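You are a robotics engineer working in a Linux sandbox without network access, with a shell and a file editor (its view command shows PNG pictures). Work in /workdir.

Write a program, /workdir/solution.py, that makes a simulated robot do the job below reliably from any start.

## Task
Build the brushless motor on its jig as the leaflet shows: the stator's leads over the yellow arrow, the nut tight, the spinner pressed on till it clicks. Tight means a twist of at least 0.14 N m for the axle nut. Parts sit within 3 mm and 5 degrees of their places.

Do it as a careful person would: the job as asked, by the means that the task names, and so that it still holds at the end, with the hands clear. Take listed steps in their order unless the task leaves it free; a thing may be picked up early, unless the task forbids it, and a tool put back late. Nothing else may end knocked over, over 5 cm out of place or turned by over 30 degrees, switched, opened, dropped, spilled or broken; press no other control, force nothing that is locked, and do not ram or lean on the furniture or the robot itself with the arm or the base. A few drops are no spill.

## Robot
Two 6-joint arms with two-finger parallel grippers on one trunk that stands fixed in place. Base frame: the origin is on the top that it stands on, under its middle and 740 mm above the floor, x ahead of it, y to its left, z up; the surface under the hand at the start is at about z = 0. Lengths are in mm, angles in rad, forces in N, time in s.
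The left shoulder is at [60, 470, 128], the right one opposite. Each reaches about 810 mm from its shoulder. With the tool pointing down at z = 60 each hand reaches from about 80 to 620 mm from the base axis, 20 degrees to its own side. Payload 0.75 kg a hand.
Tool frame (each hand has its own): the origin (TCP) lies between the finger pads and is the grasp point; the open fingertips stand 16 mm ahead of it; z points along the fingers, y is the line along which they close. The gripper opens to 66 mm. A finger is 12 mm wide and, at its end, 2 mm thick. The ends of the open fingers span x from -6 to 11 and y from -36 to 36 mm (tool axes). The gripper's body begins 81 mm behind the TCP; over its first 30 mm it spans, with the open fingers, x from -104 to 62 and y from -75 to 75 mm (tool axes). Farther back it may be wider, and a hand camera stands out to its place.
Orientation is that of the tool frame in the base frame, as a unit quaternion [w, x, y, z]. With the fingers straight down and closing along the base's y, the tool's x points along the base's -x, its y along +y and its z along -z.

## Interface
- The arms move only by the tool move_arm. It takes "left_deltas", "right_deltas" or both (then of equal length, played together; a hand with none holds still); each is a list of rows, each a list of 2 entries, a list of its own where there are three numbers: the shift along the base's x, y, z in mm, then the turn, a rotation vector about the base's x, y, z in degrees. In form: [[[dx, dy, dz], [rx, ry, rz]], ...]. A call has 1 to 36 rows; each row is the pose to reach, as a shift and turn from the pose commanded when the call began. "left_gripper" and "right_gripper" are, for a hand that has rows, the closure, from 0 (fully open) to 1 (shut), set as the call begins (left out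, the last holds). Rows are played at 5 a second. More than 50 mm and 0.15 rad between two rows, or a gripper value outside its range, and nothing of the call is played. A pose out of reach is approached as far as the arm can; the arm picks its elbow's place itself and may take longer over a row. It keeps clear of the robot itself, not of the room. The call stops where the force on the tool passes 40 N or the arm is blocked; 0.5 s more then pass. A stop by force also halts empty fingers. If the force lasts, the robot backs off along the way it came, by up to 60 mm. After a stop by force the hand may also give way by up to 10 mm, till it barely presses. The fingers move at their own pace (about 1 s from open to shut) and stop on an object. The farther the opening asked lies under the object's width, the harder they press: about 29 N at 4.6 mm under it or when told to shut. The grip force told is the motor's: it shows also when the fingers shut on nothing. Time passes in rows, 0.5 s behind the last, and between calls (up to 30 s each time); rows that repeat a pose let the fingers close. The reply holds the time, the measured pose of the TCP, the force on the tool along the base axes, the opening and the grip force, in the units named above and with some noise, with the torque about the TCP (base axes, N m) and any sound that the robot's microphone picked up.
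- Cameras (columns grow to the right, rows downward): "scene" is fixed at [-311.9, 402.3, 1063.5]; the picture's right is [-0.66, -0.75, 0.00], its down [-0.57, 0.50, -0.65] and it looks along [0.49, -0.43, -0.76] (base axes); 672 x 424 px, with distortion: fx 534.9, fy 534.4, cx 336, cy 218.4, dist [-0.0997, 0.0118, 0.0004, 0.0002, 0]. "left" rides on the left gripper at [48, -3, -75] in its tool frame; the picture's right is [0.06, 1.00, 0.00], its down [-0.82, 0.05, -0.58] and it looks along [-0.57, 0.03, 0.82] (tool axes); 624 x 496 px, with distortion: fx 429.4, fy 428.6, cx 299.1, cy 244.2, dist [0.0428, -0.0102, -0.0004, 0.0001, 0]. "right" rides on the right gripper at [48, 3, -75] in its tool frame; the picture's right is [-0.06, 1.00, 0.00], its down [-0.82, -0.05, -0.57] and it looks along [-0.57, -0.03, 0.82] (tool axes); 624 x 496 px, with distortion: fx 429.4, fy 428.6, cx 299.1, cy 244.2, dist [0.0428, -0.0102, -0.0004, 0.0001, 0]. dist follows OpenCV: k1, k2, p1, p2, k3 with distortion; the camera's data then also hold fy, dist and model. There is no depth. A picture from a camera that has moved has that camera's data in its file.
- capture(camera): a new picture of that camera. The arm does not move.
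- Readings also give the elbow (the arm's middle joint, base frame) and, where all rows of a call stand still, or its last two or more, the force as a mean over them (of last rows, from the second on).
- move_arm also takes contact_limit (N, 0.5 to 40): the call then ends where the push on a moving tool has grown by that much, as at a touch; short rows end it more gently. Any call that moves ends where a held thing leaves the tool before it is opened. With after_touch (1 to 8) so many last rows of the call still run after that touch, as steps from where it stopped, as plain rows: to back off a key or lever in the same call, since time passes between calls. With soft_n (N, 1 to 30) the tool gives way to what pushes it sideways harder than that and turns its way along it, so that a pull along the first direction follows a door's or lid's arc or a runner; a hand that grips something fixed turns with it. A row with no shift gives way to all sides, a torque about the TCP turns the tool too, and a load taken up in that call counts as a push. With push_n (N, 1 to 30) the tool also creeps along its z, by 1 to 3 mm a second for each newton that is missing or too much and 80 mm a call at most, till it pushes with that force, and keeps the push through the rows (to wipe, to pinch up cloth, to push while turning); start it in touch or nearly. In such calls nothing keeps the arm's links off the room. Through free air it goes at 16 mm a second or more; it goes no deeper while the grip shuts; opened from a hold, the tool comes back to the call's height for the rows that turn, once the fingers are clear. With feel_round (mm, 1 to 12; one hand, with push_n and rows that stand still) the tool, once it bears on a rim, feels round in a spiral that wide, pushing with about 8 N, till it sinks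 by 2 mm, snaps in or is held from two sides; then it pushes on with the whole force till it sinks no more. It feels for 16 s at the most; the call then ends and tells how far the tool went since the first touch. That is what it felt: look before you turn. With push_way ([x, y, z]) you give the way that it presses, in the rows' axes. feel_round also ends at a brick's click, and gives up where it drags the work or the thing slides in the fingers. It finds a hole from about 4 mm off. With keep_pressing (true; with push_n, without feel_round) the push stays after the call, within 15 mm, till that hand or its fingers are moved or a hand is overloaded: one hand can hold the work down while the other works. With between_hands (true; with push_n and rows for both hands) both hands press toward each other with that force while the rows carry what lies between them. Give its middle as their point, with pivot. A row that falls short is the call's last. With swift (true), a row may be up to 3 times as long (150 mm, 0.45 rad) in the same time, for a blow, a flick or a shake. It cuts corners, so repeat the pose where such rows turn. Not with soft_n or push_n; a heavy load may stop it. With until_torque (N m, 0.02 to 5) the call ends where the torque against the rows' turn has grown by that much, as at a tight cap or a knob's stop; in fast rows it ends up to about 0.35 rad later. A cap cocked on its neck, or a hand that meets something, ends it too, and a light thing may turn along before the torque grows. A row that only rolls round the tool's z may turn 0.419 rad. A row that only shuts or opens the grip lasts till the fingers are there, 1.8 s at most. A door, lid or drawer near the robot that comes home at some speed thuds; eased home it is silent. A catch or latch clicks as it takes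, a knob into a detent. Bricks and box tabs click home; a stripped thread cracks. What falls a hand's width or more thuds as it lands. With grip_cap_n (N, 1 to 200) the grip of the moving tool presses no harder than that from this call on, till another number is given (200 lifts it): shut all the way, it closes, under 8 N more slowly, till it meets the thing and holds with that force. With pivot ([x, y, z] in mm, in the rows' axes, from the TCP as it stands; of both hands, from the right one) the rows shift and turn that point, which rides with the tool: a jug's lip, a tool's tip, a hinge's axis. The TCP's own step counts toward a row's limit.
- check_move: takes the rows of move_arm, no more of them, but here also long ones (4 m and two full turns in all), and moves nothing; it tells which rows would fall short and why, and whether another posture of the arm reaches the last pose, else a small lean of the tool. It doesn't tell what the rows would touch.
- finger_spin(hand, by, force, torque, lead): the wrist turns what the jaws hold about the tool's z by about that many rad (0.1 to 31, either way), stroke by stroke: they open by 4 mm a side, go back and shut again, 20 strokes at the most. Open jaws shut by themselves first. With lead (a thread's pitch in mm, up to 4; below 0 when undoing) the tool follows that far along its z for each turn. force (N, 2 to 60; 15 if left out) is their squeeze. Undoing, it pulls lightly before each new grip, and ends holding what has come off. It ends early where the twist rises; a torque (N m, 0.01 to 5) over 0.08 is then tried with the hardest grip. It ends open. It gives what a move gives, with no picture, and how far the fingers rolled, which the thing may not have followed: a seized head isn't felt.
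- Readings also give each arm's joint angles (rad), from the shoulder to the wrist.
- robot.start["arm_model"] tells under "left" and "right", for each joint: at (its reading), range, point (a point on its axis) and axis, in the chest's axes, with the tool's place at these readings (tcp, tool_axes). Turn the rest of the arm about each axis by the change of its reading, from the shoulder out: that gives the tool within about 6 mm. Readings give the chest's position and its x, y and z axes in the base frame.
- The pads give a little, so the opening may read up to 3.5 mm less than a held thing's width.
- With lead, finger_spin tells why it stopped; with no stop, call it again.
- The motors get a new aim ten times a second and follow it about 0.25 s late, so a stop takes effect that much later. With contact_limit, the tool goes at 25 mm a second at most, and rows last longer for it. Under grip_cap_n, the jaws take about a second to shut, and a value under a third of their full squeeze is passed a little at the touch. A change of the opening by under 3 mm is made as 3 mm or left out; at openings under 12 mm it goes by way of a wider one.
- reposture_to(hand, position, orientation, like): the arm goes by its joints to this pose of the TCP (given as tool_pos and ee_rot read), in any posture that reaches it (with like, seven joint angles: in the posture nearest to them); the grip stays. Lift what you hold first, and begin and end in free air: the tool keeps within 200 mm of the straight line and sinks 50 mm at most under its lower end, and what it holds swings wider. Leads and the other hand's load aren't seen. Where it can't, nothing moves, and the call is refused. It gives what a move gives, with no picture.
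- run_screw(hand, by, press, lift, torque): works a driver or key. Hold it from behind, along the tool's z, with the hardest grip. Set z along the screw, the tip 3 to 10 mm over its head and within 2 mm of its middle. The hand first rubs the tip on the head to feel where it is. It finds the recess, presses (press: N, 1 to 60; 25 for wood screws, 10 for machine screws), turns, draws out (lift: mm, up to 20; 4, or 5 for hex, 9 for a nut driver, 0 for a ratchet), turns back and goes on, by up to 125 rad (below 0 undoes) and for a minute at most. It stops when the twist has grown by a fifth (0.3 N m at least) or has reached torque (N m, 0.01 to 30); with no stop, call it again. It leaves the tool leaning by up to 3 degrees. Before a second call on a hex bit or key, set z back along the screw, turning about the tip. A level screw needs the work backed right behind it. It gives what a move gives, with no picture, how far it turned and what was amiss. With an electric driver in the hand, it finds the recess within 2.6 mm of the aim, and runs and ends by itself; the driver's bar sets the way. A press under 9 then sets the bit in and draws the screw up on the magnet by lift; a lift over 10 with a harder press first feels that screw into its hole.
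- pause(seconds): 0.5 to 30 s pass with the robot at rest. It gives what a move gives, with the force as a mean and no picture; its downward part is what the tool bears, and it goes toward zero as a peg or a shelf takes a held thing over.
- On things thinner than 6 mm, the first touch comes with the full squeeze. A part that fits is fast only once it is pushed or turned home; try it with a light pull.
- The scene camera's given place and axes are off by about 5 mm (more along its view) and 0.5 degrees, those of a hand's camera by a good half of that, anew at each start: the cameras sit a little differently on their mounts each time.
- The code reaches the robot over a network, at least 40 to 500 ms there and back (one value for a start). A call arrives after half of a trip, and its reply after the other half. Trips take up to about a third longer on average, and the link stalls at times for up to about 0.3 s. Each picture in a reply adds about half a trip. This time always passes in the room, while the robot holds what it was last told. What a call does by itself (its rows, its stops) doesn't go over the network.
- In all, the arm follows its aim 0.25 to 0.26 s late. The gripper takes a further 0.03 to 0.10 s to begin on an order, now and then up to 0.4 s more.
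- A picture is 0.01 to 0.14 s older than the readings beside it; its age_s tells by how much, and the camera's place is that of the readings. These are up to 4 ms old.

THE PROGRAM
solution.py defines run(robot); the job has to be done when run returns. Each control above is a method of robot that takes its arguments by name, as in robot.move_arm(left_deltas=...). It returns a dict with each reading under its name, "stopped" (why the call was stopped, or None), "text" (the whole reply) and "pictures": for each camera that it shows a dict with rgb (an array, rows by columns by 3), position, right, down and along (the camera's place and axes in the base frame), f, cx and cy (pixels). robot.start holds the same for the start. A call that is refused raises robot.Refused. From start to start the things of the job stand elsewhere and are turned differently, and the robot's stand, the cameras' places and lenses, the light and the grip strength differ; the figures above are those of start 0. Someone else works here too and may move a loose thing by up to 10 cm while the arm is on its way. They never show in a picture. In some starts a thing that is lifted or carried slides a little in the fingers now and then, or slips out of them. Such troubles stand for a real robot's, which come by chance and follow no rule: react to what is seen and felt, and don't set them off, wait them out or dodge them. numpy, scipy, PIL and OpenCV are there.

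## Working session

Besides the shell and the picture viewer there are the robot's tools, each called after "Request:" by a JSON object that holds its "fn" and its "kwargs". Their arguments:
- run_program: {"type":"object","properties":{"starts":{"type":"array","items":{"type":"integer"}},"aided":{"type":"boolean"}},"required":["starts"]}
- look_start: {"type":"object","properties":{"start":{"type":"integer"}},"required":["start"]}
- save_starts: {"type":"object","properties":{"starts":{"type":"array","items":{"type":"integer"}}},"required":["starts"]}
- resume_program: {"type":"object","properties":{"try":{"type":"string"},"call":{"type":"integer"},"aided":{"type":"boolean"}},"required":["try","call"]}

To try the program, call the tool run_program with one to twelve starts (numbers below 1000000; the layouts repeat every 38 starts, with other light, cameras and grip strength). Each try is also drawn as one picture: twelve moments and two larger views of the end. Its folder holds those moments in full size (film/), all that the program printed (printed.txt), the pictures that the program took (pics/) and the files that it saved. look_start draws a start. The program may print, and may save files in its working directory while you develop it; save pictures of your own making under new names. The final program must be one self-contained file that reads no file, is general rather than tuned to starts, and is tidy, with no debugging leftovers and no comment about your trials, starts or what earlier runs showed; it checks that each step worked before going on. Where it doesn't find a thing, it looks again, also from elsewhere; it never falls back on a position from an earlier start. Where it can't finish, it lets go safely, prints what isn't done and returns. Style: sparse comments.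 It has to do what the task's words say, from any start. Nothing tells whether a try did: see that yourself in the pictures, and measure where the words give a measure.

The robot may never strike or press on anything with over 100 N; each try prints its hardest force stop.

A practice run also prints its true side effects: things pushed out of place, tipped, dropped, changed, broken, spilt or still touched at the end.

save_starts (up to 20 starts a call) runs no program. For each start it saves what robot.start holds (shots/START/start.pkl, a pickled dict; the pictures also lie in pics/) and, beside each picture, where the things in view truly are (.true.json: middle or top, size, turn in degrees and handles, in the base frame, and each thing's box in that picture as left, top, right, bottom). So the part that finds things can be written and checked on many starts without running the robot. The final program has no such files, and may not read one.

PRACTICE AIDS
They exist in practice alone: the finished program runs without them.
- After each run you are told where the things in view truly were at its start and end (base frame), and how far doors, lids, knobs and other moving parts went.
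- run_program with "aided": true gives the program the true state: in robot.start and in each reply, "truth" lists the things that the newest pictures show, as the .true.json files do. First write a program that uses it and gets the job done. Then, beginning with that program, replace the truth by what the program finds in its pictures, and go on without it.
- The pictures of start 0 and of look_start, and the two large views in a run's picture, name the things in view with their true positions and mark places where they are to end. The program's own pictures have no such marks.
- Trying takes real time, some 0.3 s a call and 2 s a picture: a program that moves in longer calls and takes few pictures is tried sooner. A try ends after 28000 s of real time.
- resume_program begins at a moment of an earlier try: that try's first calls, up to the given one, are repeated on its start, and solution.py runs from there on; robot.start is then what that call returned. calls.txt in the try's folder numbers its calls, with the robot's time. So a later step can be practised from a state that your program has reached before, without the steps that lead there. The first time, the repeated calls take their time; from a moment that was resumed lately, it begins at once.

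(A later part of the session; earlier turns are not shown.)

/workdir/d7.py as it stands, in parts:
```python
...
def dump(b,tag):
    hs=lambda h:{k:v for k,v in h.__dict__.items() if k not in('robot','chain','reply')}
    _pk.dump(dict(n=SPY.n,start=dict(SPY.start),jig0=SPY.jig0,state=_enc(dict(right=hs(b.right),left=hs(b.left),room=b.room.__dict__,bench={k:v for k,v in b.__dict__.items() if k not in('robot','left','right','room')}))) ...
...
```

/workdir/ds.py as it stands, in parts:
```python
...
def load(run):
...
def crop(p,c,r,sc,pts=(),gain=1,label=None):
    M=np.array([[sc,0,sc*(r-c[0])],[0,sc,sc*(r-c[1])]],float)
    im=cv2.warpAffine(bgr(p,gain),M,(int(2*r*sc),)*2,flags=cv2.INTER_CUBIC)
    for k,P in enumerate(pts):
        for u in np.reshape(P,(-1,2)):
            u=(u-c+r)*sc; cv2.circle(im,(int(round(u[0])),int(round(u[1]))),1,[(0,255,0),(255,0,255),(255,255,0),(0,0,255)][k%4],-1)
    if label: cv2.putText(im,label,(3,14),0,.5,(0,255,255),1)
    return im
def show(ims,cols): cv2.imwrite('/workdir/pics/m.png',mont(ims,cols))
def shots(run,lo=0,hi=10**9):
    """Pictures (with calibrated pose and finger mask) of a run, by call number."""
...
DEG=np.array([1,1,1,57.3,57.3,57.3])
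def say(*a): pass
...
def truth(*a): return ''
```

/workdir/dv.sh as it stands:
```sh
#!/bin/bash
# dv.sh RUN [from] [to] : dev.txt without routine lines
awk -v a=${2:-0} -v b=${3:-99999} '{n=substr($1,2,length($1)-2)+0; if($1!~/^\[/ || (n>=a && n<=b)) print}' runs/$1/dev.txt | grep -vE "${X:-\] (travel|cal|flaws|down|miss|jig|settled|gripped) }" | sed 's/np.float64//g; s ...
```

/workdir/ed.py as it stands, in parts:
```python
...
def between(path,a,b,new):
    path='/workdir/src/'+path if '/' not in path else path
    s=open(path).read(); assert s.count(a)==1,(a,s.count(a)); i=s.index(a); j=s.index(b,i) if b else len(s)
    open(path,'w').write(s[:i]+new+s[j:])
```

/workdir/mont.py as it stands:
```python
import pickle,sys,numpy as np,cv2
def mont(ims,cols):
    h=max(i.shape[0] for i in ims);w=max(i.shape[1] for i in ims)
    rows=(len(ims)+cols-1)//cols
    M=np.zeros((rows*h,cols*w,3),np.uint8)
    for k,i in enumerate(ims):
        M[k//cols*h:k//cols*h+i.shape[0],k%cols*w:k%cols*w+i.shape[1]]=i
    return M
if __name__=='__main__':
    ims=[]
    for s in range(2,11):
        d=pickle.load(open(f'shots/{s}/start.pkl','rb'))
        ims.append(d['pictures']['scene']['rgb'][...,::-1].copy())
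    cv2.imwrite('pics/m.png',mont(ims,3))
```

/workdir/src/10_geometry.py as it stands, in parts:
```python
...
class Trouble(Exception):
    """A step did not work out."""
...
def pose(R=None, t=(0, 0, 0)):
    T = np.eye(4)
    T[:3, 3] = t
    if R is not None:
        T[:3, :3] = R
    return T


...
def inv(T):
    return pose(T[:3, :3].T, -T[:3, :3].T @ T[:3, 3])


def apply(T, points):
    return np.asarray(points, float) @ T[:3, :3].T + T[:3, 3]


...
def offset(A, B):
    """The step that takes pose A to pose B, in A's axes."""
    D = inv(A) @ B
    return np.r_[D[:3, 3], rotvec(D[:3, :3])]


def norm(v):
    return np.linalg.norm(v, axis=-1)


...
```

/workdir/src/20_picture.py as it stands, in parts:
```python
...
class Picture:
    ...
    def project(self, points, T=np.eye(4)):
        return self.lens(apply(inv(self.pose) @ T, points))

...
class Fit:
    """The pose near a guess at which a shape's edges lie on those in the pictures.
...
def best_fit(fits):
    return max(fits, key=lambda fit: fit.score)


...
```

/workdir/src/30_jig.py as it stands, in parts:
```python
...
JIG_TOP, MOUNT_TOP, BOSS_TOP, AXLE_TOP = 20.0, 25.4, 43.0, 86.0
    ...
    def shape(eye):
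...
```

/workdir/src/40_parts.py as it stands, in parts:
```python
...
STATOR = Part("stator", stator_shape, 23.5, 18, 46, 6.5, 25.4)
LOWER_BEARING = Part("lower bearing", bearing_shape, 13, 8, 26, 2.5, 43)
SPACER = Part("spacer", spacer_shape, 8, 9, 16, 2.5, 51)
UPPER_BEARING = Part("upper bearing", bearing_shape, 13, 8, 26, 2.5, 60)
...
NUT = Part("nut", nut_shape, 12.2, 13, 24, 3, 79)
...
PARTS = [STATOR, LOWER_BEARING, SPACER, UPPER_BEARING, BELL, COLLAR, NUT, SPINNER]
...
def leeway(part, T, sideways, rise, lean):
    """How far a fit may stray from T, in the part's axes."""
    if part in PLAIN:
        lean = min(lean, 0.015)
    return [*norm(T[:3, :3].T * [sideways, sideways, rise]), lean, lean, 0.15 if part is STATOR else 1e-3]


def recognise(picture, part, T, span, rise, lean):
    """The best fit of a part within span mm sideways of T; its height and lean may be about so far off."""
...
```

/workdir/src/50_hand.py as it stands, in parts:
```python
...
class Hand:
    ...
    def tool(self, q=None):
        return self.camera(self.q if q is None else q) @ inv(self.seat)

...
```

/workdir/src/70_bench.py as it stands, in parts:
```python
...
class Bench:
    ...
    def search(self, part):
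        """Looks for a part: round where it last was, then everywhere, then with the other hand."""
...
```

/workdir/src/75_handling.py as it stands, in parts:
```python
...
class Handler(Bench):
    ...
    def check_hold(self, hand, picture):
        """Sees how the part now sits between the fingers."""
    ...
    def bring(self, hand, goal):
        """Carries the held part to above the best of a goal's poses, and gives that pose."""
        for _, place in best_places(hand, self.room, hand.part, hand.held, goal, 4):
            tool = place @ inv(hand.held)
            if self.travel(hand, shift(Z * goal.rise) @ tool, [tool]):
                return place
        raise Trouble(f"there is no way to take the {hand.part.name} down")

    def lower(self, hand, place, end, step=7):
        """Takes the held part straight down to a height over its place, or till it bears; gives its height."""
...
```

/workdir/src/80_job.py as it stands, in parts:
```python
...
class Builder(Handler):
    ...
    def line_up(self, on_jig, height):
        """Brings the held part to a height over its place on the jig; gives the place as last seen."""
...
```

```bash
cd /workdir && cat ds.py fv.py ed.py; grep -h "\] hold nut" runs/02[23]_*/dev.txt | cut -c1-110 | head -70
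```

```text
import glob,pickle
exec(''.join(open(f).read() for f in sorted(glob.glob('/workdir/src/*.py'))))
from mont import mont
np.set_printoptions(suppress=True,precision=2,linewidth=200)
class FR:
    def __init__(s,st): s.start=st
def load(run):
    d=pickle.load(open(f'/workdir/runs/{run}/log.pkl','rb')); H={}
    for side in('left','right'):
        h=Hand(FR(d['start']),side); h.flaws,h.seat=d['flaws'][side][:2]; H[side]=h
    out=[]
    for tag,side,i,q,w in d['pics']:
        p=Picture(d['log'][i][3]['pictures'][side]); p.q=q; p.pose=H[side].camera(q); p.tag=tag; p.side=side; p.width=w; p.hand=H[side]; p.n=i+1; p.run=run
        p.truth=[l[3]['truth'] for l in d['log'][:i+2] if 'truth' in l[3]][-1]; p.truth0=d['start']['truth']; out.append(p)
    return out,H,d
def bgr(p,gain=1): return np.clip(p.rgb[...,::-1]*gain,0,255).astype(np.uint8)
def crop(p,c,r,sc,pts=(),gain=1,label=None):
    M=np.array([[sc,0,sc*(r-c[0])],[0,sc,sc*(r-c[1])]],float)
    im=cv2.warpAffine(bgr(p,gain),M,(int(2*r*sc),)*2,flags=cv2.INTER_CUBIC)
    for k,P in enumerate(pts):
        for u in np.reshape(P,(-1,2)):
            u=(u-c+r)*sc; cv2.circle(im,(int(round(u[0])),int(round(u[1]))),1,[(0,255,0),(255,0,255),(255,255,0),(0,0,255)][k%4],-1)
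    if label: cv2.putText(im,label,(3,14),0,.5,(0,255,255),1)
    return im
def show(ims,cols): cv2.imwrite('/workdir/pics/m.png',mont(ims,cols))
def shots(run,lo=0,hi=10**9):
    """Pictures (with calibrated pose and finger mask) of a run, by call number."""
    d=pickle.load(open(f'/workdir/runs/{run}/log.pkl','rb')); L={l[0]:l for l in d['log']}; out=[]
    if lo=='survey': lo,hi=d['survey']
    for n,side,P,w,seat,q in d['shots']:
        if lo<=n<=hi:
            data=dict(L[n][3]['pictures'][side]); data['rgb']=cv2.imdecode(data['rgb'],1); p=Picture(data); p.pose=P; p.n=n; p.side=side; p.seat=seat; p.width=w; p.run=run
            corners=np.array([[8.7,0,16],[-1.4,0,16],[8.7,1.5,16],[-12.5,0,-50],[20,20,-35],[20,70,-35],[-12.5,70,-50]])+Y*w/2
            for s in(-1,1): p.hide(p.lens(apply(inv(seat),corners*[1,s,1])))
            p.truth=([l[3]['truth'] for l in d['log'] if l[0]<=n and 'truth' in l[3]] or [None])[-1]; out.append(p)
    return out,d
def scene_of(d,k=0):
    data=dict([l[3]['pictures']['scene'] for l in d['log'] if 'scene' in l[3].get('pictures',{})][k]); data['rgb']=cv2.imdecode(data['rgb'],1); return Picture(data)
DEG=np.array([1,1,1,57.3,57.3,57.3])
def say(*a): pass
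def mark(*a): pass
def truth(*a): return ''
import sys,pickle,glob,cv2,numpy as np
from mont import mont
# fv.py cols scale run:n[:x0,y0,x1,y1] ...
cols,sc=int(sys.argv[1]),float(sys.argv[2]); ims=[]; L={}; run=None
for a in sys.argv[3:]:
    f=a.split(':')
    if '_' in f[0]: run=f.pop(0)
    n=int(f[0])
    if run not in L: L[run]=pickle.load(open(f'runs/{run}/log.pkl','rb'))
    n,_,_,o=[l for l in L[run]['log'] if l[0]<=n and l[1]=='capture'][-1]
    im=cv2.imdecode(list(o['pictures'].values())[0]['rgb'],1)[...,::-1]; box=[int(x) for x in f[1].split(',')] if len(f)>1 else [0,0,im.shape[1],im.shape[0]]
    im=im[box[1]:box[3],box[0]:box[2]]; g=min(2,125/np.percentile(im,75)); im=cv2.resize(np.clip(im*max(g,1.),0,255).astype(np.uint8),None,fx=sc,fy=sc,interpolation=cv2.INTER_CUBIC if sc>1 else cv2.INTER_AREA)
    last={}
    for m,name,pts,hits,q,T in L[run]['fits']:
        if m==n and (name not in last or hits>=last[name][1]): last[name]=(pts,hits,q)
    for k,(name,(pts,hits,q)) in enumerate(last.items()):
        for u in (pts-box[:2]+.5)*sc-.5:
            if abs(u).max()<3000: cv2.circle(im,(int(round(u[0])),int(round(u[1]))),1,[(0,255,0),(255,0,255),(255,255,0)][k%3],-1)
    cv2.putText(im,f"{run[-8:]} {n} "+' '.join(f'{k[:4]} {v[2]:.2f}' for k,v in last.items()),(3,14),0,.5,(0,255,255),1); ims.append(im)
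cv2.imwrite('pics/m.png',mont(ims,cols))
def sub(path,*pairs):
    path='/workdir/src/'+path if '/' not in path else path
    s=open(path).read()
    for a,b in zip(pairs[::2],pairs[1::2]):
        assert s.count(a)==1,(path,a,s.count(a))
        s=s.replace(a,b)
    open(path,'w').write(s)
def between(path,a,b,new):
    path='/workdir/src/'+path if '/' not in path else path
    s=open(path).read(); assert s.count(a)==1,(a,s.count(a)); i=s.index(a); j=s.index(b,i) if b else len(s)
    open(path,'w').write(s[:i]+new+s[j:])
[366] hold nut 24.2 25 0.89 [ 0.2 -0.7  0.4 -0.2  0.2 -0.0] truth [ 0.  -0.1 -1.1] T1/1
[369] hold nut 24.2 22 0.79 [-0.5 -0.1  0.6 -0.2 -0.0 -0.0] truth [ 0.2 -0.9  0.6] T0/1
[381] hold nut 23.8 21 0.81 [ 1.0  0.1 -0.7 -0.0  0.0 -0.0] truth [ 0.4 -0.1  0.3] T1/1
[383] hold nut 23.8 21 0.81 [ 0.2  0.0 -0.3 -0.0  0.1 -0.0] truth [ 0.2 -0.5  0. ] T0/0
[394] hold nut 23.6 24 0.89 [ 0.1 -0.5  0.1  0.1  0.0 -0.0] truth [-1.9 -3.2  0.1] T0/0
[397] hold nut 23.6 24 0.86 [ 0.0  0.0  0.0  0.1  0.0 -0.0] truth [ 0.8 -0.4  1.1] T0/1
[403] hold nut 23.6 21 0.75 [ 0.1  0.0 -0.1  0.2 -0.1  0.0] truth [ 0.7 -0.7  0.7] T1/1
[393] hold nut 23.2 25 0.96 [ 0.9  1.3 -0.1 -0.1 -0.0  0.0] truth [ 0.3 -1.4  0.5] T1/0
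[396] hold nut 23.2 23 0.88 [ 0.0 -0.0  0.0 -0.1 -0.0 -0.0] truth [-0.   0.3 -0.1] T0/1
[398] hold nut 23.2 17 0.68 [-0.3 -0.2  0.4  0.1  0.0 -0.0] truth [0.2 0.2 0.1] T0/1
[348] hold nut 23.4 24 0.92 [ 0.3 -0.8  0.2  0.1  0.1 -0.0] truth [-2.  -0.1  0.4] T1/0
[351] hold nut 23.4 17 0.65 [ 0.1  0.0 -0.1  0.1 -0.0  0.0] truth [-0.  -0.6  0.5] T1/0
[355] hold nut 23.0 14 0.54 [ 0.9  0.3  0.2 -0.1 -0.0 -0.0] truth [-0.   0.1  0.5] T0/2
[481] hold nut 23.8 25 0.89 [ 0.0  0.3 -0.5 -0.2  0.1 -0.0] truth [-1.1 -1.1  0.1] T1/1
[484] hold nut 23.8 23 0.82 [-0.0  0.1 -0.0 -0.0  0.1 -0.0] truth [ 0.1 -0.2 -0.5] T1/1
[487] hold nut 23.8 22 0.79 [ 0.0 -0.0 -0.0 -0.2  0.1  0.0] truth [ 0.2 -1.  -0.2] T0/0
[393] hold nut 24.0 26 0.93 [-0.0  0.6 -0.5 -0.0  0.1  0.0] truth [ 0.1 -0.2  0.4] T1/0
[396] hold nut 24.0 23 0.85 [-0.1 -0.0  0.2 -0.1  0.1  0.0] truth [-0.3 -0.5 -0. ] T0/1
[400] hold nut 24.0 21 0.75 [ 0.3  0.3 -0.6  0.2  0.1 -0.0] truth [ 0.8  0.3 -0.2] T0/1
[582] hold nut 24.1 24 0.83 [ 0.3  1.8 -2.5 -0.1 -0.1 -0.0] truth [ 0.3  2.2 -0.8] T13/1
[585] hold nut 24.1 23 0.72 [ 0.5  3.0 -3.9 -0.0  0.2  0.0] truth [ 2.6  3.1 -4.4] T0/14
[587] hold nut 24.1 21 0.68 [ 0.1  0.3 -0.4  0.0 -0.0  0.0] truth [ 2.4  2.7 -4.9] T0/13
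[636] hold nut 23.1 16 0.62 [ 2.8  1.2 -4.6 -0.2 -0.2  0.0] truth [ 0.4  0.5 -2.1] T1/179
[639] hold nut 23.1 19 0.7 [ 0.1 -0.4  1.2 -0.1  0.1  0.0] truth [ 0.2 -0.2 -0.3] T1/179
[641] hold nut 23.1 23 0.85 [-0.1 -0.2  0.4 -0.1  0.1  0.0] truth [-0.3 -0.5 -0.1] T0/180
[809] hold nut 23.1 22 0.88 [ 0.7  0.4 -1.0 -0.1 -0.0  0.0] truth [-0.1 -0.8  0.4] T2/180
[812] hold nut 23.1 20 0.8 [ 0.0  0.0 -0.1 -0.2 -0.0  0.0] truth [ 0.2 -0.2  0.2] T0/178
[814] hold nut 23.1 18 0.72 [-0.1 -0.0  0.1 -0.1  0.0  0.0] truth [-0.1 -0.2  0.5] T0/178
[518] hold nut 23.8 26 0.93 [-0.3  0.3 -0.4 -0.2 -0.0 -0.0] truth [0.5 1.  0.3] T1/0
[521] hold nut 23.8 23 0.82 [-0.0  0.0 -0.1 -0.0  0.0  0.0] truth [ 0.1 -0.3  0.6] T0/0
[527] hold nut 23.8 23 0.82 [ 0.0  0.1 -0.1  0.1  0.2  0.0] truth [ 0.1 -0.6  0.2] T1/0
[399] hold nut 24.0 24 0.86 [-0.2 -0.5 -0.1 -0.1  0.0 -0.0] truth [-0.4 -1.1 -0.1] T1/0
[402] hold nut 24.0 21 0.75 [ 0.2  0.0 -0.2  0.2  0.0  0.0] truth [ 0.  -0.5 -0.4] T0/1
[404] hold nut 24.0 20 0.71 [ 0.0 -0.0  0.0  0.1 -0.0 -0.0] truth [-0.4 -0.5 -0.7] T0/1
[457] hold nut 23.1 25 1.0 [ 0.6  0.1 -0.6 -0.1 -0.0 -0.0] truth [-0.1  0.4 -0.5] T0/0
[460] hold nut 23.1 19 0.76 [-0.3 -0.8  1.1  0.1  0.0  0.0] truth [-0.8 -0.3  1. ] T0/1
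[465] hold nut 23.1 17 0.65 [ 0.7  1.3 -1.7  0.2  0.1  0.0] truth [-0.2  0.2 -0.6] T1/0
[471] hold nut 23.1 19 0.76 [-1.3 -2.4  3.8  0.1 -0.0  0.0] truth [-2.2 -1.9  3.5] T0/1
[486] hold nut 23.1 20 0.83 [-0.0 -0.3 -2.0  0.1  0.0  0.0] truth [-1.  -0.9  1.7] T0/0
[491] hold nut 23.1 14 0.58 [-0.2 -0.4  0.5  0.1  0.1  0.0] truth [-1.3 -1.3  2.4] T1/0
[414] hold nut 23.8 25 0.93 [-0.1 -0.4 -0.7 -0.0  0.1  0.0] truth [-1.5 -1.8 -0.6] T1/1
[417] hold nut 23.8 20 0.74 [-0.6 -0.1  0.8  0.0 -0.1  0.0] truth [-0.4 -0.4  0.9] T0/1
[430] hold nut 23.2 18 0.69 [ 0.0  0.1 -1.1  0.1 -0.1  0.0] truth [-0.2  0.   0.2] T0/1
[361] hold nut 23.4 24 0.89 [ 0.1  0.2 -0.7 -0.0  0.1  0.0] truth [-0.2 -0.6  0.2] T1/0
[364] hold nut 23.4 19 0.7 [ 0.0  0.2 -0.1 -0.0  0.0 -0.0] truth [ 0.4 -0.7 -0.1] T0/1
[366] hold nut 23.4 19 0.7 [ 0.0 -0.3  0.1 -0.0 -0.0 -0.0] truth [ 0.7 -0.9  0.1] T0/1
[389] hold nut 23.7 25 0.89 [-0.3 -0.1  0.3 -0.0  0.0 -0.0] truth [ 0.3 -2.  -0.7] T2/1
[392] hold nut 23.7 23 0.82 [ 0.0  0.0  0.0 -0.0  0.1 -0.0] truth [-0.3 -0.2 -0.3] T0/1
[408] hold nut 23.7 17 0.61 [ 0.0  0.0 -0.0  0.2  0.1  0.0] truth [ 0.5 -0.3  0.1] T1/0
[405] hold nut 23.2 24 0.92 [ 0.0  0.1  0.4  0.0  0.0 -0.0] truth [-0.9 -2.1 -1. ] T1/0
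[408] hold nut 23.2 20 0.77 [ 0.1  0.0 -0.0  0.0  0.1 -0.0] truth [-0.1 -0.1 -0.1] T0/1
[416] hold nut 23.0 18 0.72 [-0.2 -0.1  0.1 -0.0 -0.1  0.0] truth [-0.2 -0.6 -0.2] T0/1
[361] hold nut 23.6 25 0.93 [ 0.0  0.1  0.4 -0.0  0.1 -0.0] truth [-0.2  0.8  0.7] T1/2
[364] hold nut 23.6 19 0.76 [-0.0  0.1 -0.1  0.1  0.0  0.0] truth [ 0.  -0.1  0.9] T1/1
[367] hold nut 23.6 20 0.74 [-0.0 -0.1  0.1 -0.0 -0.0  0.0] truth [ 0.5 -0.1  0.1] T0/1
```

```bash
cd /workdir && cat > h1.py <<'E'
from ds import *
import re,sys
NAMES={'stator':'wound stator','lower bearing':'ball bearing','upper bearing':'ball bearing','spacer':'brass spacer','rotor bell':'rotor bell','collar':'axle collar','nut':'axle nut','spinner':'spinner cap'}
PB={p.name:p for p in PARTS}
out=[]
for run in sorted(glob.glob('runs/02[23]_*')):
    run=run[5:]; ev=[]
    for l in open(f'runs/{run}/dev.txt'):
        m=re.match(r'\[(\d+)\] (hold|gripped) ([a-z ]*)',l)
        if m: ev.append((int(m[1]),m[2],m[3].strip(),l))
    P,d=shots(run); P={p.n:p for p in P}; jig0=d['jig0']; j=[t for t in d['start']['truth'] if t['name']=='motor jig'][0]
    seq=None
    for n,k,name,l in ev:
        if k=='gripped': seq=[]; out.append(seq); continue
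        p=P[n]; part=PB[name]
        fs=[f for f in d['fits'] if f[0]==n and f[1]==part.shape.__name__]; hq=re.search(r' (\d+) (\d\.\d+) \[',l)
        f=[f for f in fs if f[3]==int(hq[1]) and abs(f[4]-float(hq[2]))<.006][-1]
        c=apply(f[5],part.middle+X*11*(part is STATOR)); ts=[t for t in p.truth if t['name']==NAMES[name]]
        t=min(ts,key=lambda t:norm(c-t['centre'])) if ts else None
        tc=None if t is None else apply(jig0,np.array(t['centre'])-[*j['centre'][:2],0])
        p.rgb=p.rgb.astype(np.uint8); p.free=p.free.astype(np.uint8)
        seq.append((run,n,name,p.__dict__,f[5],tc))
pickle.dump(out,open('holds.pkl','wb')); print(len(out))
E
python h1.py; ls -la holds.pkl
cat > h2.py <<'E'
from ds import *
import sys
PB={p.name:p for p in PARTS}
H=pickle.load(open('holds.pkl','rb'))
def pic(d):
    p=Picture.__new__(Picture); p.__dict__.update(d); p.rgb=p.rgb.astype(np.float32); p.free=p.free.astype(np.float32); p.slope_maps={}; return p
res={}
for seq in H:
    held=None
    for run,n,name,d,T0,tc in seq:
        part=PB[name]; p=pic(d); tool=p.pose@inv(p.seat)
        if held is None: held=inv(tool)@T0; continue
        T=tool@held
        kept=Fit([p],part.shape,T,leeway(part,T,.25,.5,.02),(3,2,2))
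        fit=recognise(p,part,T,6,2.5,.08)
        if fit.quality<.6: fit=best_fit([fit,recognise(p,part,T,12,5,.25)])
        use=kept if kept.quality>.5 and kept.score>fit.score-.07 else fit
        held=inv(tool)@use.pose
        if tc is None: continue
        mid=part.middle+X*11*(part is STATOR)
        e=[apply(S,mid)-tc for S in(T0,use.pose)]
        res.setdefault(name,[]).append(np.r_[e[0],e[1]])
        if use is not kept or norm(e[1]-e[0])>1.2: print(run,n,name,'kept' if use is kept else 'MOVED',kept.hits,round(kept.quality,2),fit.hits,round(fit.quality,2),'move',(offset(T,fit.pose)*DEG).round(1),'old',e[0].round(1),'new',e[1].round(1))
for k,v in res.items(): print(k,len(v),np.std(v,0),abs(np.array(v)).max(0))
E
timeout 550 python h2.py
```

```text
141
-rw-r--r-- 1 agent agent 646469782 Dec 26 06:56 holds.pkl
022_start58 322 rotor bell MOVED 46 0.77 54 0.9 move [-0.2 -0.2  0.3 -0.1  0.3 -0. ] old [-0.5 -0.7  1.2] new [-0.5 -0.7  1.2]
022_start72 348 upper bearing MOVED 43 0.84 52 1.0 move [-0.1 -0.2 -2.5 -0.2  0.5  0. ] old [-0.5 -1.1  0.6] new [-0.5 -1.1  0.5]
022_start72 393 rotor bell MOVED 48 0.79 54 0.9 move [-0.2 -0.   0.  -0.1  0.4  0. ] old [-0.4 -1.4  0.6] new [-0.4 -1.4  0.6]
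022_start72 676 spinner MOVED 40 0.78 55 0.98 move [-0.1 -0.3  0.1 -2.8  0.7 -0. ] old [ 0.1 -1.4  0.7] new [ 0.1 -1.4  0.7]
022_start73 410 rotor bell MOVED 30 0.37 59 0.95 move [-4.3  0.1  2.4  0.5  7.2 -0. ] old [ 0.  -0.2  0.2] new [ 0.  -0.2  0.2]
022_start73 420 rotor bell MOVED 21 0.36 55 0.96 move [-3.9  0.   1.2  0.2  7.4 -0. ] old [ 0.  -0.3 -0.5] new [ 0.  -0.3 -0.5]
022_start73 432 rotor bell MOVED 24 0.43 51 0.93 move [-3.5 -0.6  0.9 -1.3  6.6 -0. ] old [ 0.1 -0.1 -0. ] new [ 0.1 -0.1 -0. ]
022_start73 439 rotor bell MOVED 33 0.6 51 0.91 move [-2.5 -0.1  0.7 -0.2  4.7 -0. ] old [ 0.4  0.1 -0.2] new [ 0.4  0.1 -0.2]
022_start73 451 rotor bell MOVED 37 0.65 54 0.93 move [-1.8 -0.3  0.3 -0.6  3.6 -0. ] old [ 0.3 -0.5  0.1] new [ 0.3 -0.5  0.1]
022_start73 500 rotor bell MOVED 28 0.47 51 0.88 move [-3.9 -0.7  0.9 -1.4  7.8 -0. ] old [ 0.2 -0.4 -0.1] new [ 0.2 -0.4 -0.1]
022_start73 505 rotor bell MOVED 36 0.63 50 0.86 move [-1.8 -0.8  0.5 -1.5  3.3 -0. ] old [-0.7 -0.8  0.1] new [-0.7 -0.8  0.1]
022_start73 513 rotor bell MOVED 19 0.33 49 0.8 move [-3.3 -1.6  0.8 -3.3  6.5 -0. ] old [ 0.3 -0.2 -0.3] new [ 0.3 -0.2 -0.3]
022_start73 522 rotor bell MOVED 30 0.49 53 0.84 move [-2.2 -1.1  0.4 -2.2  4.3 -0. ] old [-0.   0.  -0.1] new [-0.   0.  -0.1]
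022_start73 531 rotor bell MOVED 33 0.52 52 0.83 move [-2.1 -1.   0.5 -1.7  3.7 -0. ] old [-0.2  0.2 -0.3] new [-0.2  0.2 -0.3]
022_start73 543 rotor bell MOVED 30 0.47 51 0.8 move [-1.3 -1.  -0.  -2.5  3.9 -0. ] old [ 1.2  1.1 -0.3] new [ 1.2  1.1 -0.4]
022_start73 604 rotor bell MOVED 31 0.52 54 0.95 move [-4.4  0.1  1.7  0.4  7.3 -0. ] old [ 0.1 -0.   0.6] new [ 0.1 -0.   0.6]
022_start73 608 rotor bell MOVED 33 0.6 52 0.93 move [-2.4 -0.3  0.7 -0.6  4.2 -0. ] old [ 0.7 -0.2 -0.2] new [ 0.7 -0.2 -0.2]
022_start73 614 rotor bell MOVED 24 0.43 49 0.84 move [-3.4 -0.2  0.7 -0.4  6.9 -0. ] old [ 0.2  0.1 -0.6] new [ 0.2  0.2 -0.6]
022_start73 635 rotor bell MOVED 16 0.28 53 0.83 move [-3.8 -0.3  0.8 -0.5  7.8 -0. ] old [0.3 0.1 0.1] new [0.3 0.1 0.1]
022_start73 645 rotor bell MOVED 20 0.31 50 0.78 move [-4.2 -0.1  2.1 -0.1  7.8 -0. ] old [-0.5  0.1 -0.2] new [-0.5  0.1 -0.2]
022_start73 654 rotor bell MOVED 22 0.34 37 0.57 move [-5.6 -0.3  1.  -0.3  3.7 -0. ] old [ 0.7 -1.  -0.2] new [-1.3 -3.3 -0.1]
022_start73 669 rotor bell MOVED 37 0.56 45 0.68 move [ 1.7 -0.1  0.  -0.7  4.3 -0. ] old [ 2.8 -2.1  1.2] new [ 2.8 -2.1  1.2]
022_start73 701 rotor bell MOVED 34 0.52 41 0.63 move [ 1.7  0.3 -0.1  0.2 -1.4  0. ] old [-1.6  0.4 -1.3] new [-1.6  0.4 -1.3]
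022_start85 585 nut kept 20 0.69 23 0.72 move [ 0.5  3.  -3.8 -0.   0.2  0. ] old [ 2.6  3.1 -4.4] new [ 0.7  0.7 -0.4]
022_start85 587 nut kept 16 0.55 19 0.61 move [ 0.6  2.9 -3.8  0.  -0.  -0. ] old [ 2.4  2.6 -4.9] new [ 0.3  0.1 -0.5]
023_start44 230 stator MOVED 54 0.62 66 0.78 move [ 0.7  0.6  0.1  3.9 -4.4  0.1] old [0.  0.4 0.2] new [0.  0.4 0.2]
023_start44 296 lower bearing MOVED 29 0.55 51 0.96 move [ 0.1 -0.8  0.1 -8.  -1.5 -0. ] old [ 0.1 -0.3  1. ] new [ 0.1 -0.3  1. ]
023_start45 306 rotor bell MOVED 43 0.73 49 0.83 move [-0.9 -1.3 -0.1 -2.4  1.7  0. ] old [ 0.2 -1.  -0.2] new [ 0.2 -1.  -0.2]
023_start46 213 stator MOVED 37 0.45 59 0.72 move [-0.2  0.1 -0.2  0.1  0.7 -4.9] old [-1.3 -0.   0.3] new [-1.3 -0.   0.2]
023_start46 460 nut kept 17 0.68 19 0.76 move [-0.3 -0.8  1.1  0.1  0.  -0. ] old [-0.8 -0.3  1. ] new [-0.4  0.3 -0.1]
023_start46 471 nut kept 17 0.65 19 0.76 move [-1.1 -2.1  3.1  0.1 -0.   0. ] old [-2.2 -1.9  3.5] new [-0.5 -0.2  0.4]
023_start46 486 nut MOVED 2 0.08 20 0.83 move [-1.1 -2.2  0.8  0.1  0.   0. ] old [-1.  -0.9  1.7] new [-0.9 -0.8  1.5]
023_start48 553 spinner MOVED 6 0.17 40 0.95 move [-0.3 -0.1 -4.4 -0.4  1.1 -0. ] old [-0.8 -1.4  1.1] new [-0.8 -1.4  1.1]
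023_start76 464 spinner MOVED 31 0.79 38 0.93 move [-0.  -0.1 -0.6  0.7  0.6  0. ] old [-0.9 -1.2  1.1] new [-0.9 -1.2  1.1]
stator 75 [0.6  0.52 0.46 0.6  0.53 0.46] [1.54 1.19 1.19 1.58 1.19 1.21]
lower bearing 41 [0.46 0.4  0.43 0.48 0.4  0.43] [1.15 1.44 1.67 1.17 1.4  1.59]
spacer 32 [0.49 0.36 0.48 0.49 0.35 0.51] [1.15 1.19 1.47 1.09 1.28 1.84]
upper bearing 33 [0.38 0.34 0.43 0.38 0.36 0.49] [1.   1.24 1.45 0.99 1.26 1.99]
rotor bell 89 [0.71 0.51 0.69 0.73 0.57 0.66] [3.67 2.11 3.05 3.63 3.31 3.05]
collar 33 [0.44 0.43 0.5  0.45 0.44 0.57] [1.08 1.   1.15 1.05 1.02 1.21]
nut 38 [0.79 0.85 1.38 0.41 0.4  0.6 ] [2.58 3.06 4.93 0.88 1.   1.62]
spinner 39 [0.44 0.64 0.72 0.43 0.64 0.7 ] [1.2  1.53 2.9  1.1  1.53 2.9 ]
```

```bash
cd /workdir && python - <<'E'
import pickle,numpy as np,glob,re
for run in sorted(glob.glob('runs/02[23]_*')):
    L={l[0]:l for l in pickle.load(open(run+'/log.pkl','rb'))['log']}
    t=open(run+'/dev.txt').read().split('\n')
    i=[k for k,l in enumerate(t) if '] stroke' in l]
    if not i: continue
    i=i[0]; n1=int(t[i][1:t[i].index(']')])
    h=[int(l[1:l.index(']')]) for l in t[:i] if 'hold nut' in l]
    n0=h[1]; z0=L[n1-1][3]['right_tool_pos']
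    print(run[5:],t[i-1][:90])
    print('   z',[round(L[n][3]['right_tool_pos'][2]-z0[2],1) for n in range(n0-1,n1) if L[n][1]=='move_arm'])
E
```

```text
022_start41 [385] down -1 True [ 1.1 -0.1  0.1  0.1 -0.1  0.0] [ 3.2  4.2 -0.6] 23.8 None
   z [11.0, 0.4, 0.2, 8.6, 6.2, 1.8, 5.0, 3.3, 3.2, 4.5, 4.6, 4.6, 4.9, 0.0, 0.0]
022_start43 [405] down -1 True [ 2.0  0.1  0.7 -0.0 -0.4 -0.2] [2.4 4.2 5.8] 23.3 None
   z [16.1, 3.7, 4.2, 4.0, 4.7, 5.0, 1.8, 0.0]
022_start58 [400] down -1 True [-0.3  0.2  1.1  0.1 -0.3  0.0] [-1.0 -0.5 13.6] 23.2 None
   z [16.4, 3.4, 0.1, 0.0]
022_start70 [357] down -1 True [ 0.3  0.5  0.9 -0.3 -0.1  0.4] [-1.1 -1.2  4.1] 23.0 None
   z [11.7, 2.2, 2.4, 3.8, 0.1, 0.0]
022_start72 [490] down -1 True [-0.1  0.4  0.5  0.1 -0.3 -0.3] [-5.5 -6.7  9.5] 23.6 None
   z [9.9, 5.4, 5.5, 0.8, 0.1, 0.0]
022_start77 [402] down -1 True [-0.1  0.1 -0.1  0.1  0.1 -0.0] [-0.7  0.1  4.8] 24.0 None
   z [16.5, 4.3, 4.5, 4.3, 1.6, 0.0]
022_start85 [589] down -1 True [-1.5 -0.1  1.7  0.4  0.2  0.1] [ 6.0  7.0 -0.8] 24.1 None
   z [11.3, 3.4, -3.0, 0.0]
023_start44 [529] down -1 True [-0.3  0.1  0.9 -0.1 -0.1 -0.1] [ 3.5  3.7 10.1] 23.8 None
   z [11.2, 3.0, 2.6, 3.0, 2.9, 3.1, 0.0, 0.0]
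023_start45 [406] down -1 True [ 0.0  0.1  0.6 -0.0  0.1  0.0] [ 0.9  0.7 10.1] 24.0 None
   z [13.8, 4.4, 0.7, 0.0]
023_start46 [493] down -0.65 True [ 1.1  2.6  2.4  1.0 -0.5  0.1] [ 2.9  4.1 13.6] 23.1 None
   z [11.2, 0.3, 0.8, 3.4, 4.4, 6.1, 4.9, 4.6, 4.9, 4.8, 3.6, 2.6, 2.6, 0.3, 0.3, 0.3, 0.3, 0.3, 0.3, 0.2, 0.2, 0.2, 0.2, 0.2, 0.2, 5.2, 4.1, 4.1, 1.5, 0.0]
023_start48 [432] down -1 True [ 0.5  0.5  0.2  0.0 -0.2 -0.0] [ 2.1  3.1 10.8] 23.2 None
   z [10.0, 0.3, 0.3, 1.2, 1.4, 1.6, 4.6, 4.9, 0.7, 6.5, 2.0, 5.1, 3.2, 0.0, 0.0]
023_start49 [368] down -1 True [-0.2  0.2  0.8  0.1 -0.1  0.1] [2.7 3.3 5.8] 23.4 None
   z [13.4, 3.4, 0.0, 0.0]
023_start51 [410] down -1 True [ 0.7  0.6  1.1  0.0 -0.4 -0.1] [ 3.1  5.0 10.2] 23.0 None
   z [16.6, 5.4, 3.4, 2.2, 2.4, 5.1, 6.0, 3.6, 3.7, 3.7, 3.5, 3.5, 3.6, 3.5, 3.6, 3.6, 0.1, 0.0]
023_start53 [418] down -1 True [ 0.0  0.4  0.8  0.0 -0.1 -0.0] [ 2.0  2.8 12.0] 23.0 None
   z [15.5, 4.8, 3.5, 3.3, 3.3, 3.5, 3.3, 3.2, 0.0, 0.0]
023_start76 [369] down -1 True [-0.1  0.1  1.1  0.1 -0.0 -0.0] [ 0.0 -0.3  9.8] 23.2 None
   z [6.1, 3.6, 3.4, 0.4, 0.0]
```

```bash
cd /workdir && python - <<'E'
from ed import *
between('75_handling.py','    def check_hold(self','    def bring(self','''    def check_hold(self, hand, picture):
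        """Sees how the part now sits between the fingers."""
        part, tool = hand.part, hand.tool()
        T = tool @ hand.held
        kept = Fit([picture], part.shape, T, leeway(part, T, 0.25, 0.5, 0.02), (3, 2, 2))
        fit = recognise(picture, part, T, 6, 2.5, 0.08)
        if fit.quality < 0.6:
            fit = best_fit([fit, recognise(picture, part, T, 12, 5, 0.25)])
        if kept.quality > 0.5 and kept.score > fit.score - 0.07:
            fit = kept
        say("hold", part.name, hand.width, fit.hits, fit.quality, offset(hand.held, inv(tool) @ fit.pose) * DEG, "truth", truth(part, fit.pose)) #dev
        if fit.quality < 0.5:
            raise Trouble(f"the {part.name} has turned in the hand")
        hand.held = inv(tool) @ fit.pose

''')
between('80_job.py','        place = self.line_up(on_jig, goal.rise','    def grip_nut','''        place = self.line_up(on_jig, goal.rise - rest - 7)
        gate = BOSS_TOP + 3.5 - STATOR.seat
        gap = self.lower(hand, place, gate + 1 if part is STATOR else -1)
        for _ in range(5):
            if gap < 3 and (part is not NUT or norm((hand.tool() @ hand.held - place)[:2, 3]) < 1.7):
                return
            if part in (LOWER_BEARING, SPACER, UPPER_BEARING) and part.seat + gap < AXLE_TOP - 12:
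                return  # It slides the rest of the way by itself.
            place = self.line_up(on_jig, gate if part is STATOR and gap < gate + 4 else gap + 6)
            gap = self.lower(hand, place, -1, 3)
        if gap >= 3:
            raise Trouble(f"the {part.name} does not go down the axle")

''')
E
rm holds.pkl; X="\] (cal|flaws|travel|down|miss|jig) " ./dv.sh 022_start73 160 215
cat > pv.py <<'E'
# pv.py name R scale cols run:n ... : crops round the true place of a thing
from ds import *
import sys
name,R,sc,cols=sys.argv[1],float(sys.argv[2]),float(sys.argv[3]),int(sys.argv[4]); ims=[]
for a in sys.argv[5:]:
    run,lo,hi=a.split(':'); P,d=shots(run,int(lo),int(hi)); j=[t for t in d['start']['truth'] if t['name']=='motor jig'][0]
    for p in P:
        for t in p.truth:
            if name in t['name']:
                c=apply(d['jig0'],np.array(t['centre'])-[*j['centre'][:2],0]); u=p.project(c); dist=norm(c-p.eye); r=R*p.focal[0]/dist
                if (u>0).all() and (u<p.size).all(): ims.append(cv2.resize(crop(p,u,r,sc*R/r,gain=min(2.2,max(1,130/np.percentile(p.rgb,75))),label=f"{p.n} d{dist:.0f} T{t['tilt']}"),(int(2*sc*R),)*2))
show(ims[:cols*4],cols)
E
python pv.py stator 48 3.3 4 022_start73:170:215
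```

```text
[160] gripped 45.4 21.8 [-0.0 -0.6  0.6 -0.1 -0.7 -0.1] [2.2 3.5 4.8]
[162] hold stator 45.4 70 0.99 [-0.3 -0.4  0.3 -0.0 -0.1 -0.1] truth [-0.   0.4 -0.1] T1/0
[164] TROUBLE the stator slipped out of the hand
[173] inspect stator 40 0.25 [  1.8   3.1  -6.6  24.8 -15.9 -26.9] truth [ 31.1 -95.3  19.4] T29/180
[176] inspect stator 42 0.18 [  2.0   3.4  -6.4  25.0 -15.9 -27.0] truth [ 30.  -95.2  19.6] T29/180
[189] find stator [(0.83, ([274.0, -51.0,  11.0])), (0.29, ([371.0,  94.0,  15.0])), (0.25, ([305.0, -36.0,  13.0]))]
[189] found stator 0.83 [0.5 0.1 2. ] T2/180
[192] locate stator 71 0.95 [ 2.2  0.4 -3.1  0.4 -2.8 -0.0] truth [ 1.2  1.6 -0.6] T1/180
[192] grasps [(2.8, 1, 61), (2.9, 7, 61), (3.0, 8, 61), (3.2, 1, 61), (3.3, 7, 61), (3.3, 8, 61), (3.6, 1, 61), (3.7, 7, 61), (3.8, 8, 61), (4.1, 1, 61), (4.2, 7, 61), (4
[196] take stator 69 0.88 [-0.2  0.1 -1.1  0.1 -0.4  0.1] truth [ 0.8  1.  -0.6] T1/180
[198] take stator 71 0.99 [ 0.3 -0.0  0.4  0.2 -0.1 -0.0] truth [ 0.9  1.1 -0.2] T1/180
[202] settled True [-0.4 -0.5  0.6  0.3 -0.8 -0.0] [-0.3 -0.2  0.0]
[203] gripped 44.8 21.9 [-0.2 -0.4  0.5  0.3 -0.7  0.1] [-2.9 -6.7 -0.7]
[205] hold stator 44.8 64 0.98 [-0.4 -0.4  0.3 -0.2  0.2  0.1] truth [ 0.2  0.6 -0.2] T1/179
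[208] hold stator 44.8 62 0.97 [-0.2 -0.1  0.2 -0.3  0.2 -0.2] truth [-0.   0.2  0.2] T2/178
[214] hold stator 44.8 63 0.97 [-0.0 -0.0  0.0  0.0 -0.0 -0.0] truth [0.3 0.5 0.2] T0/179
```

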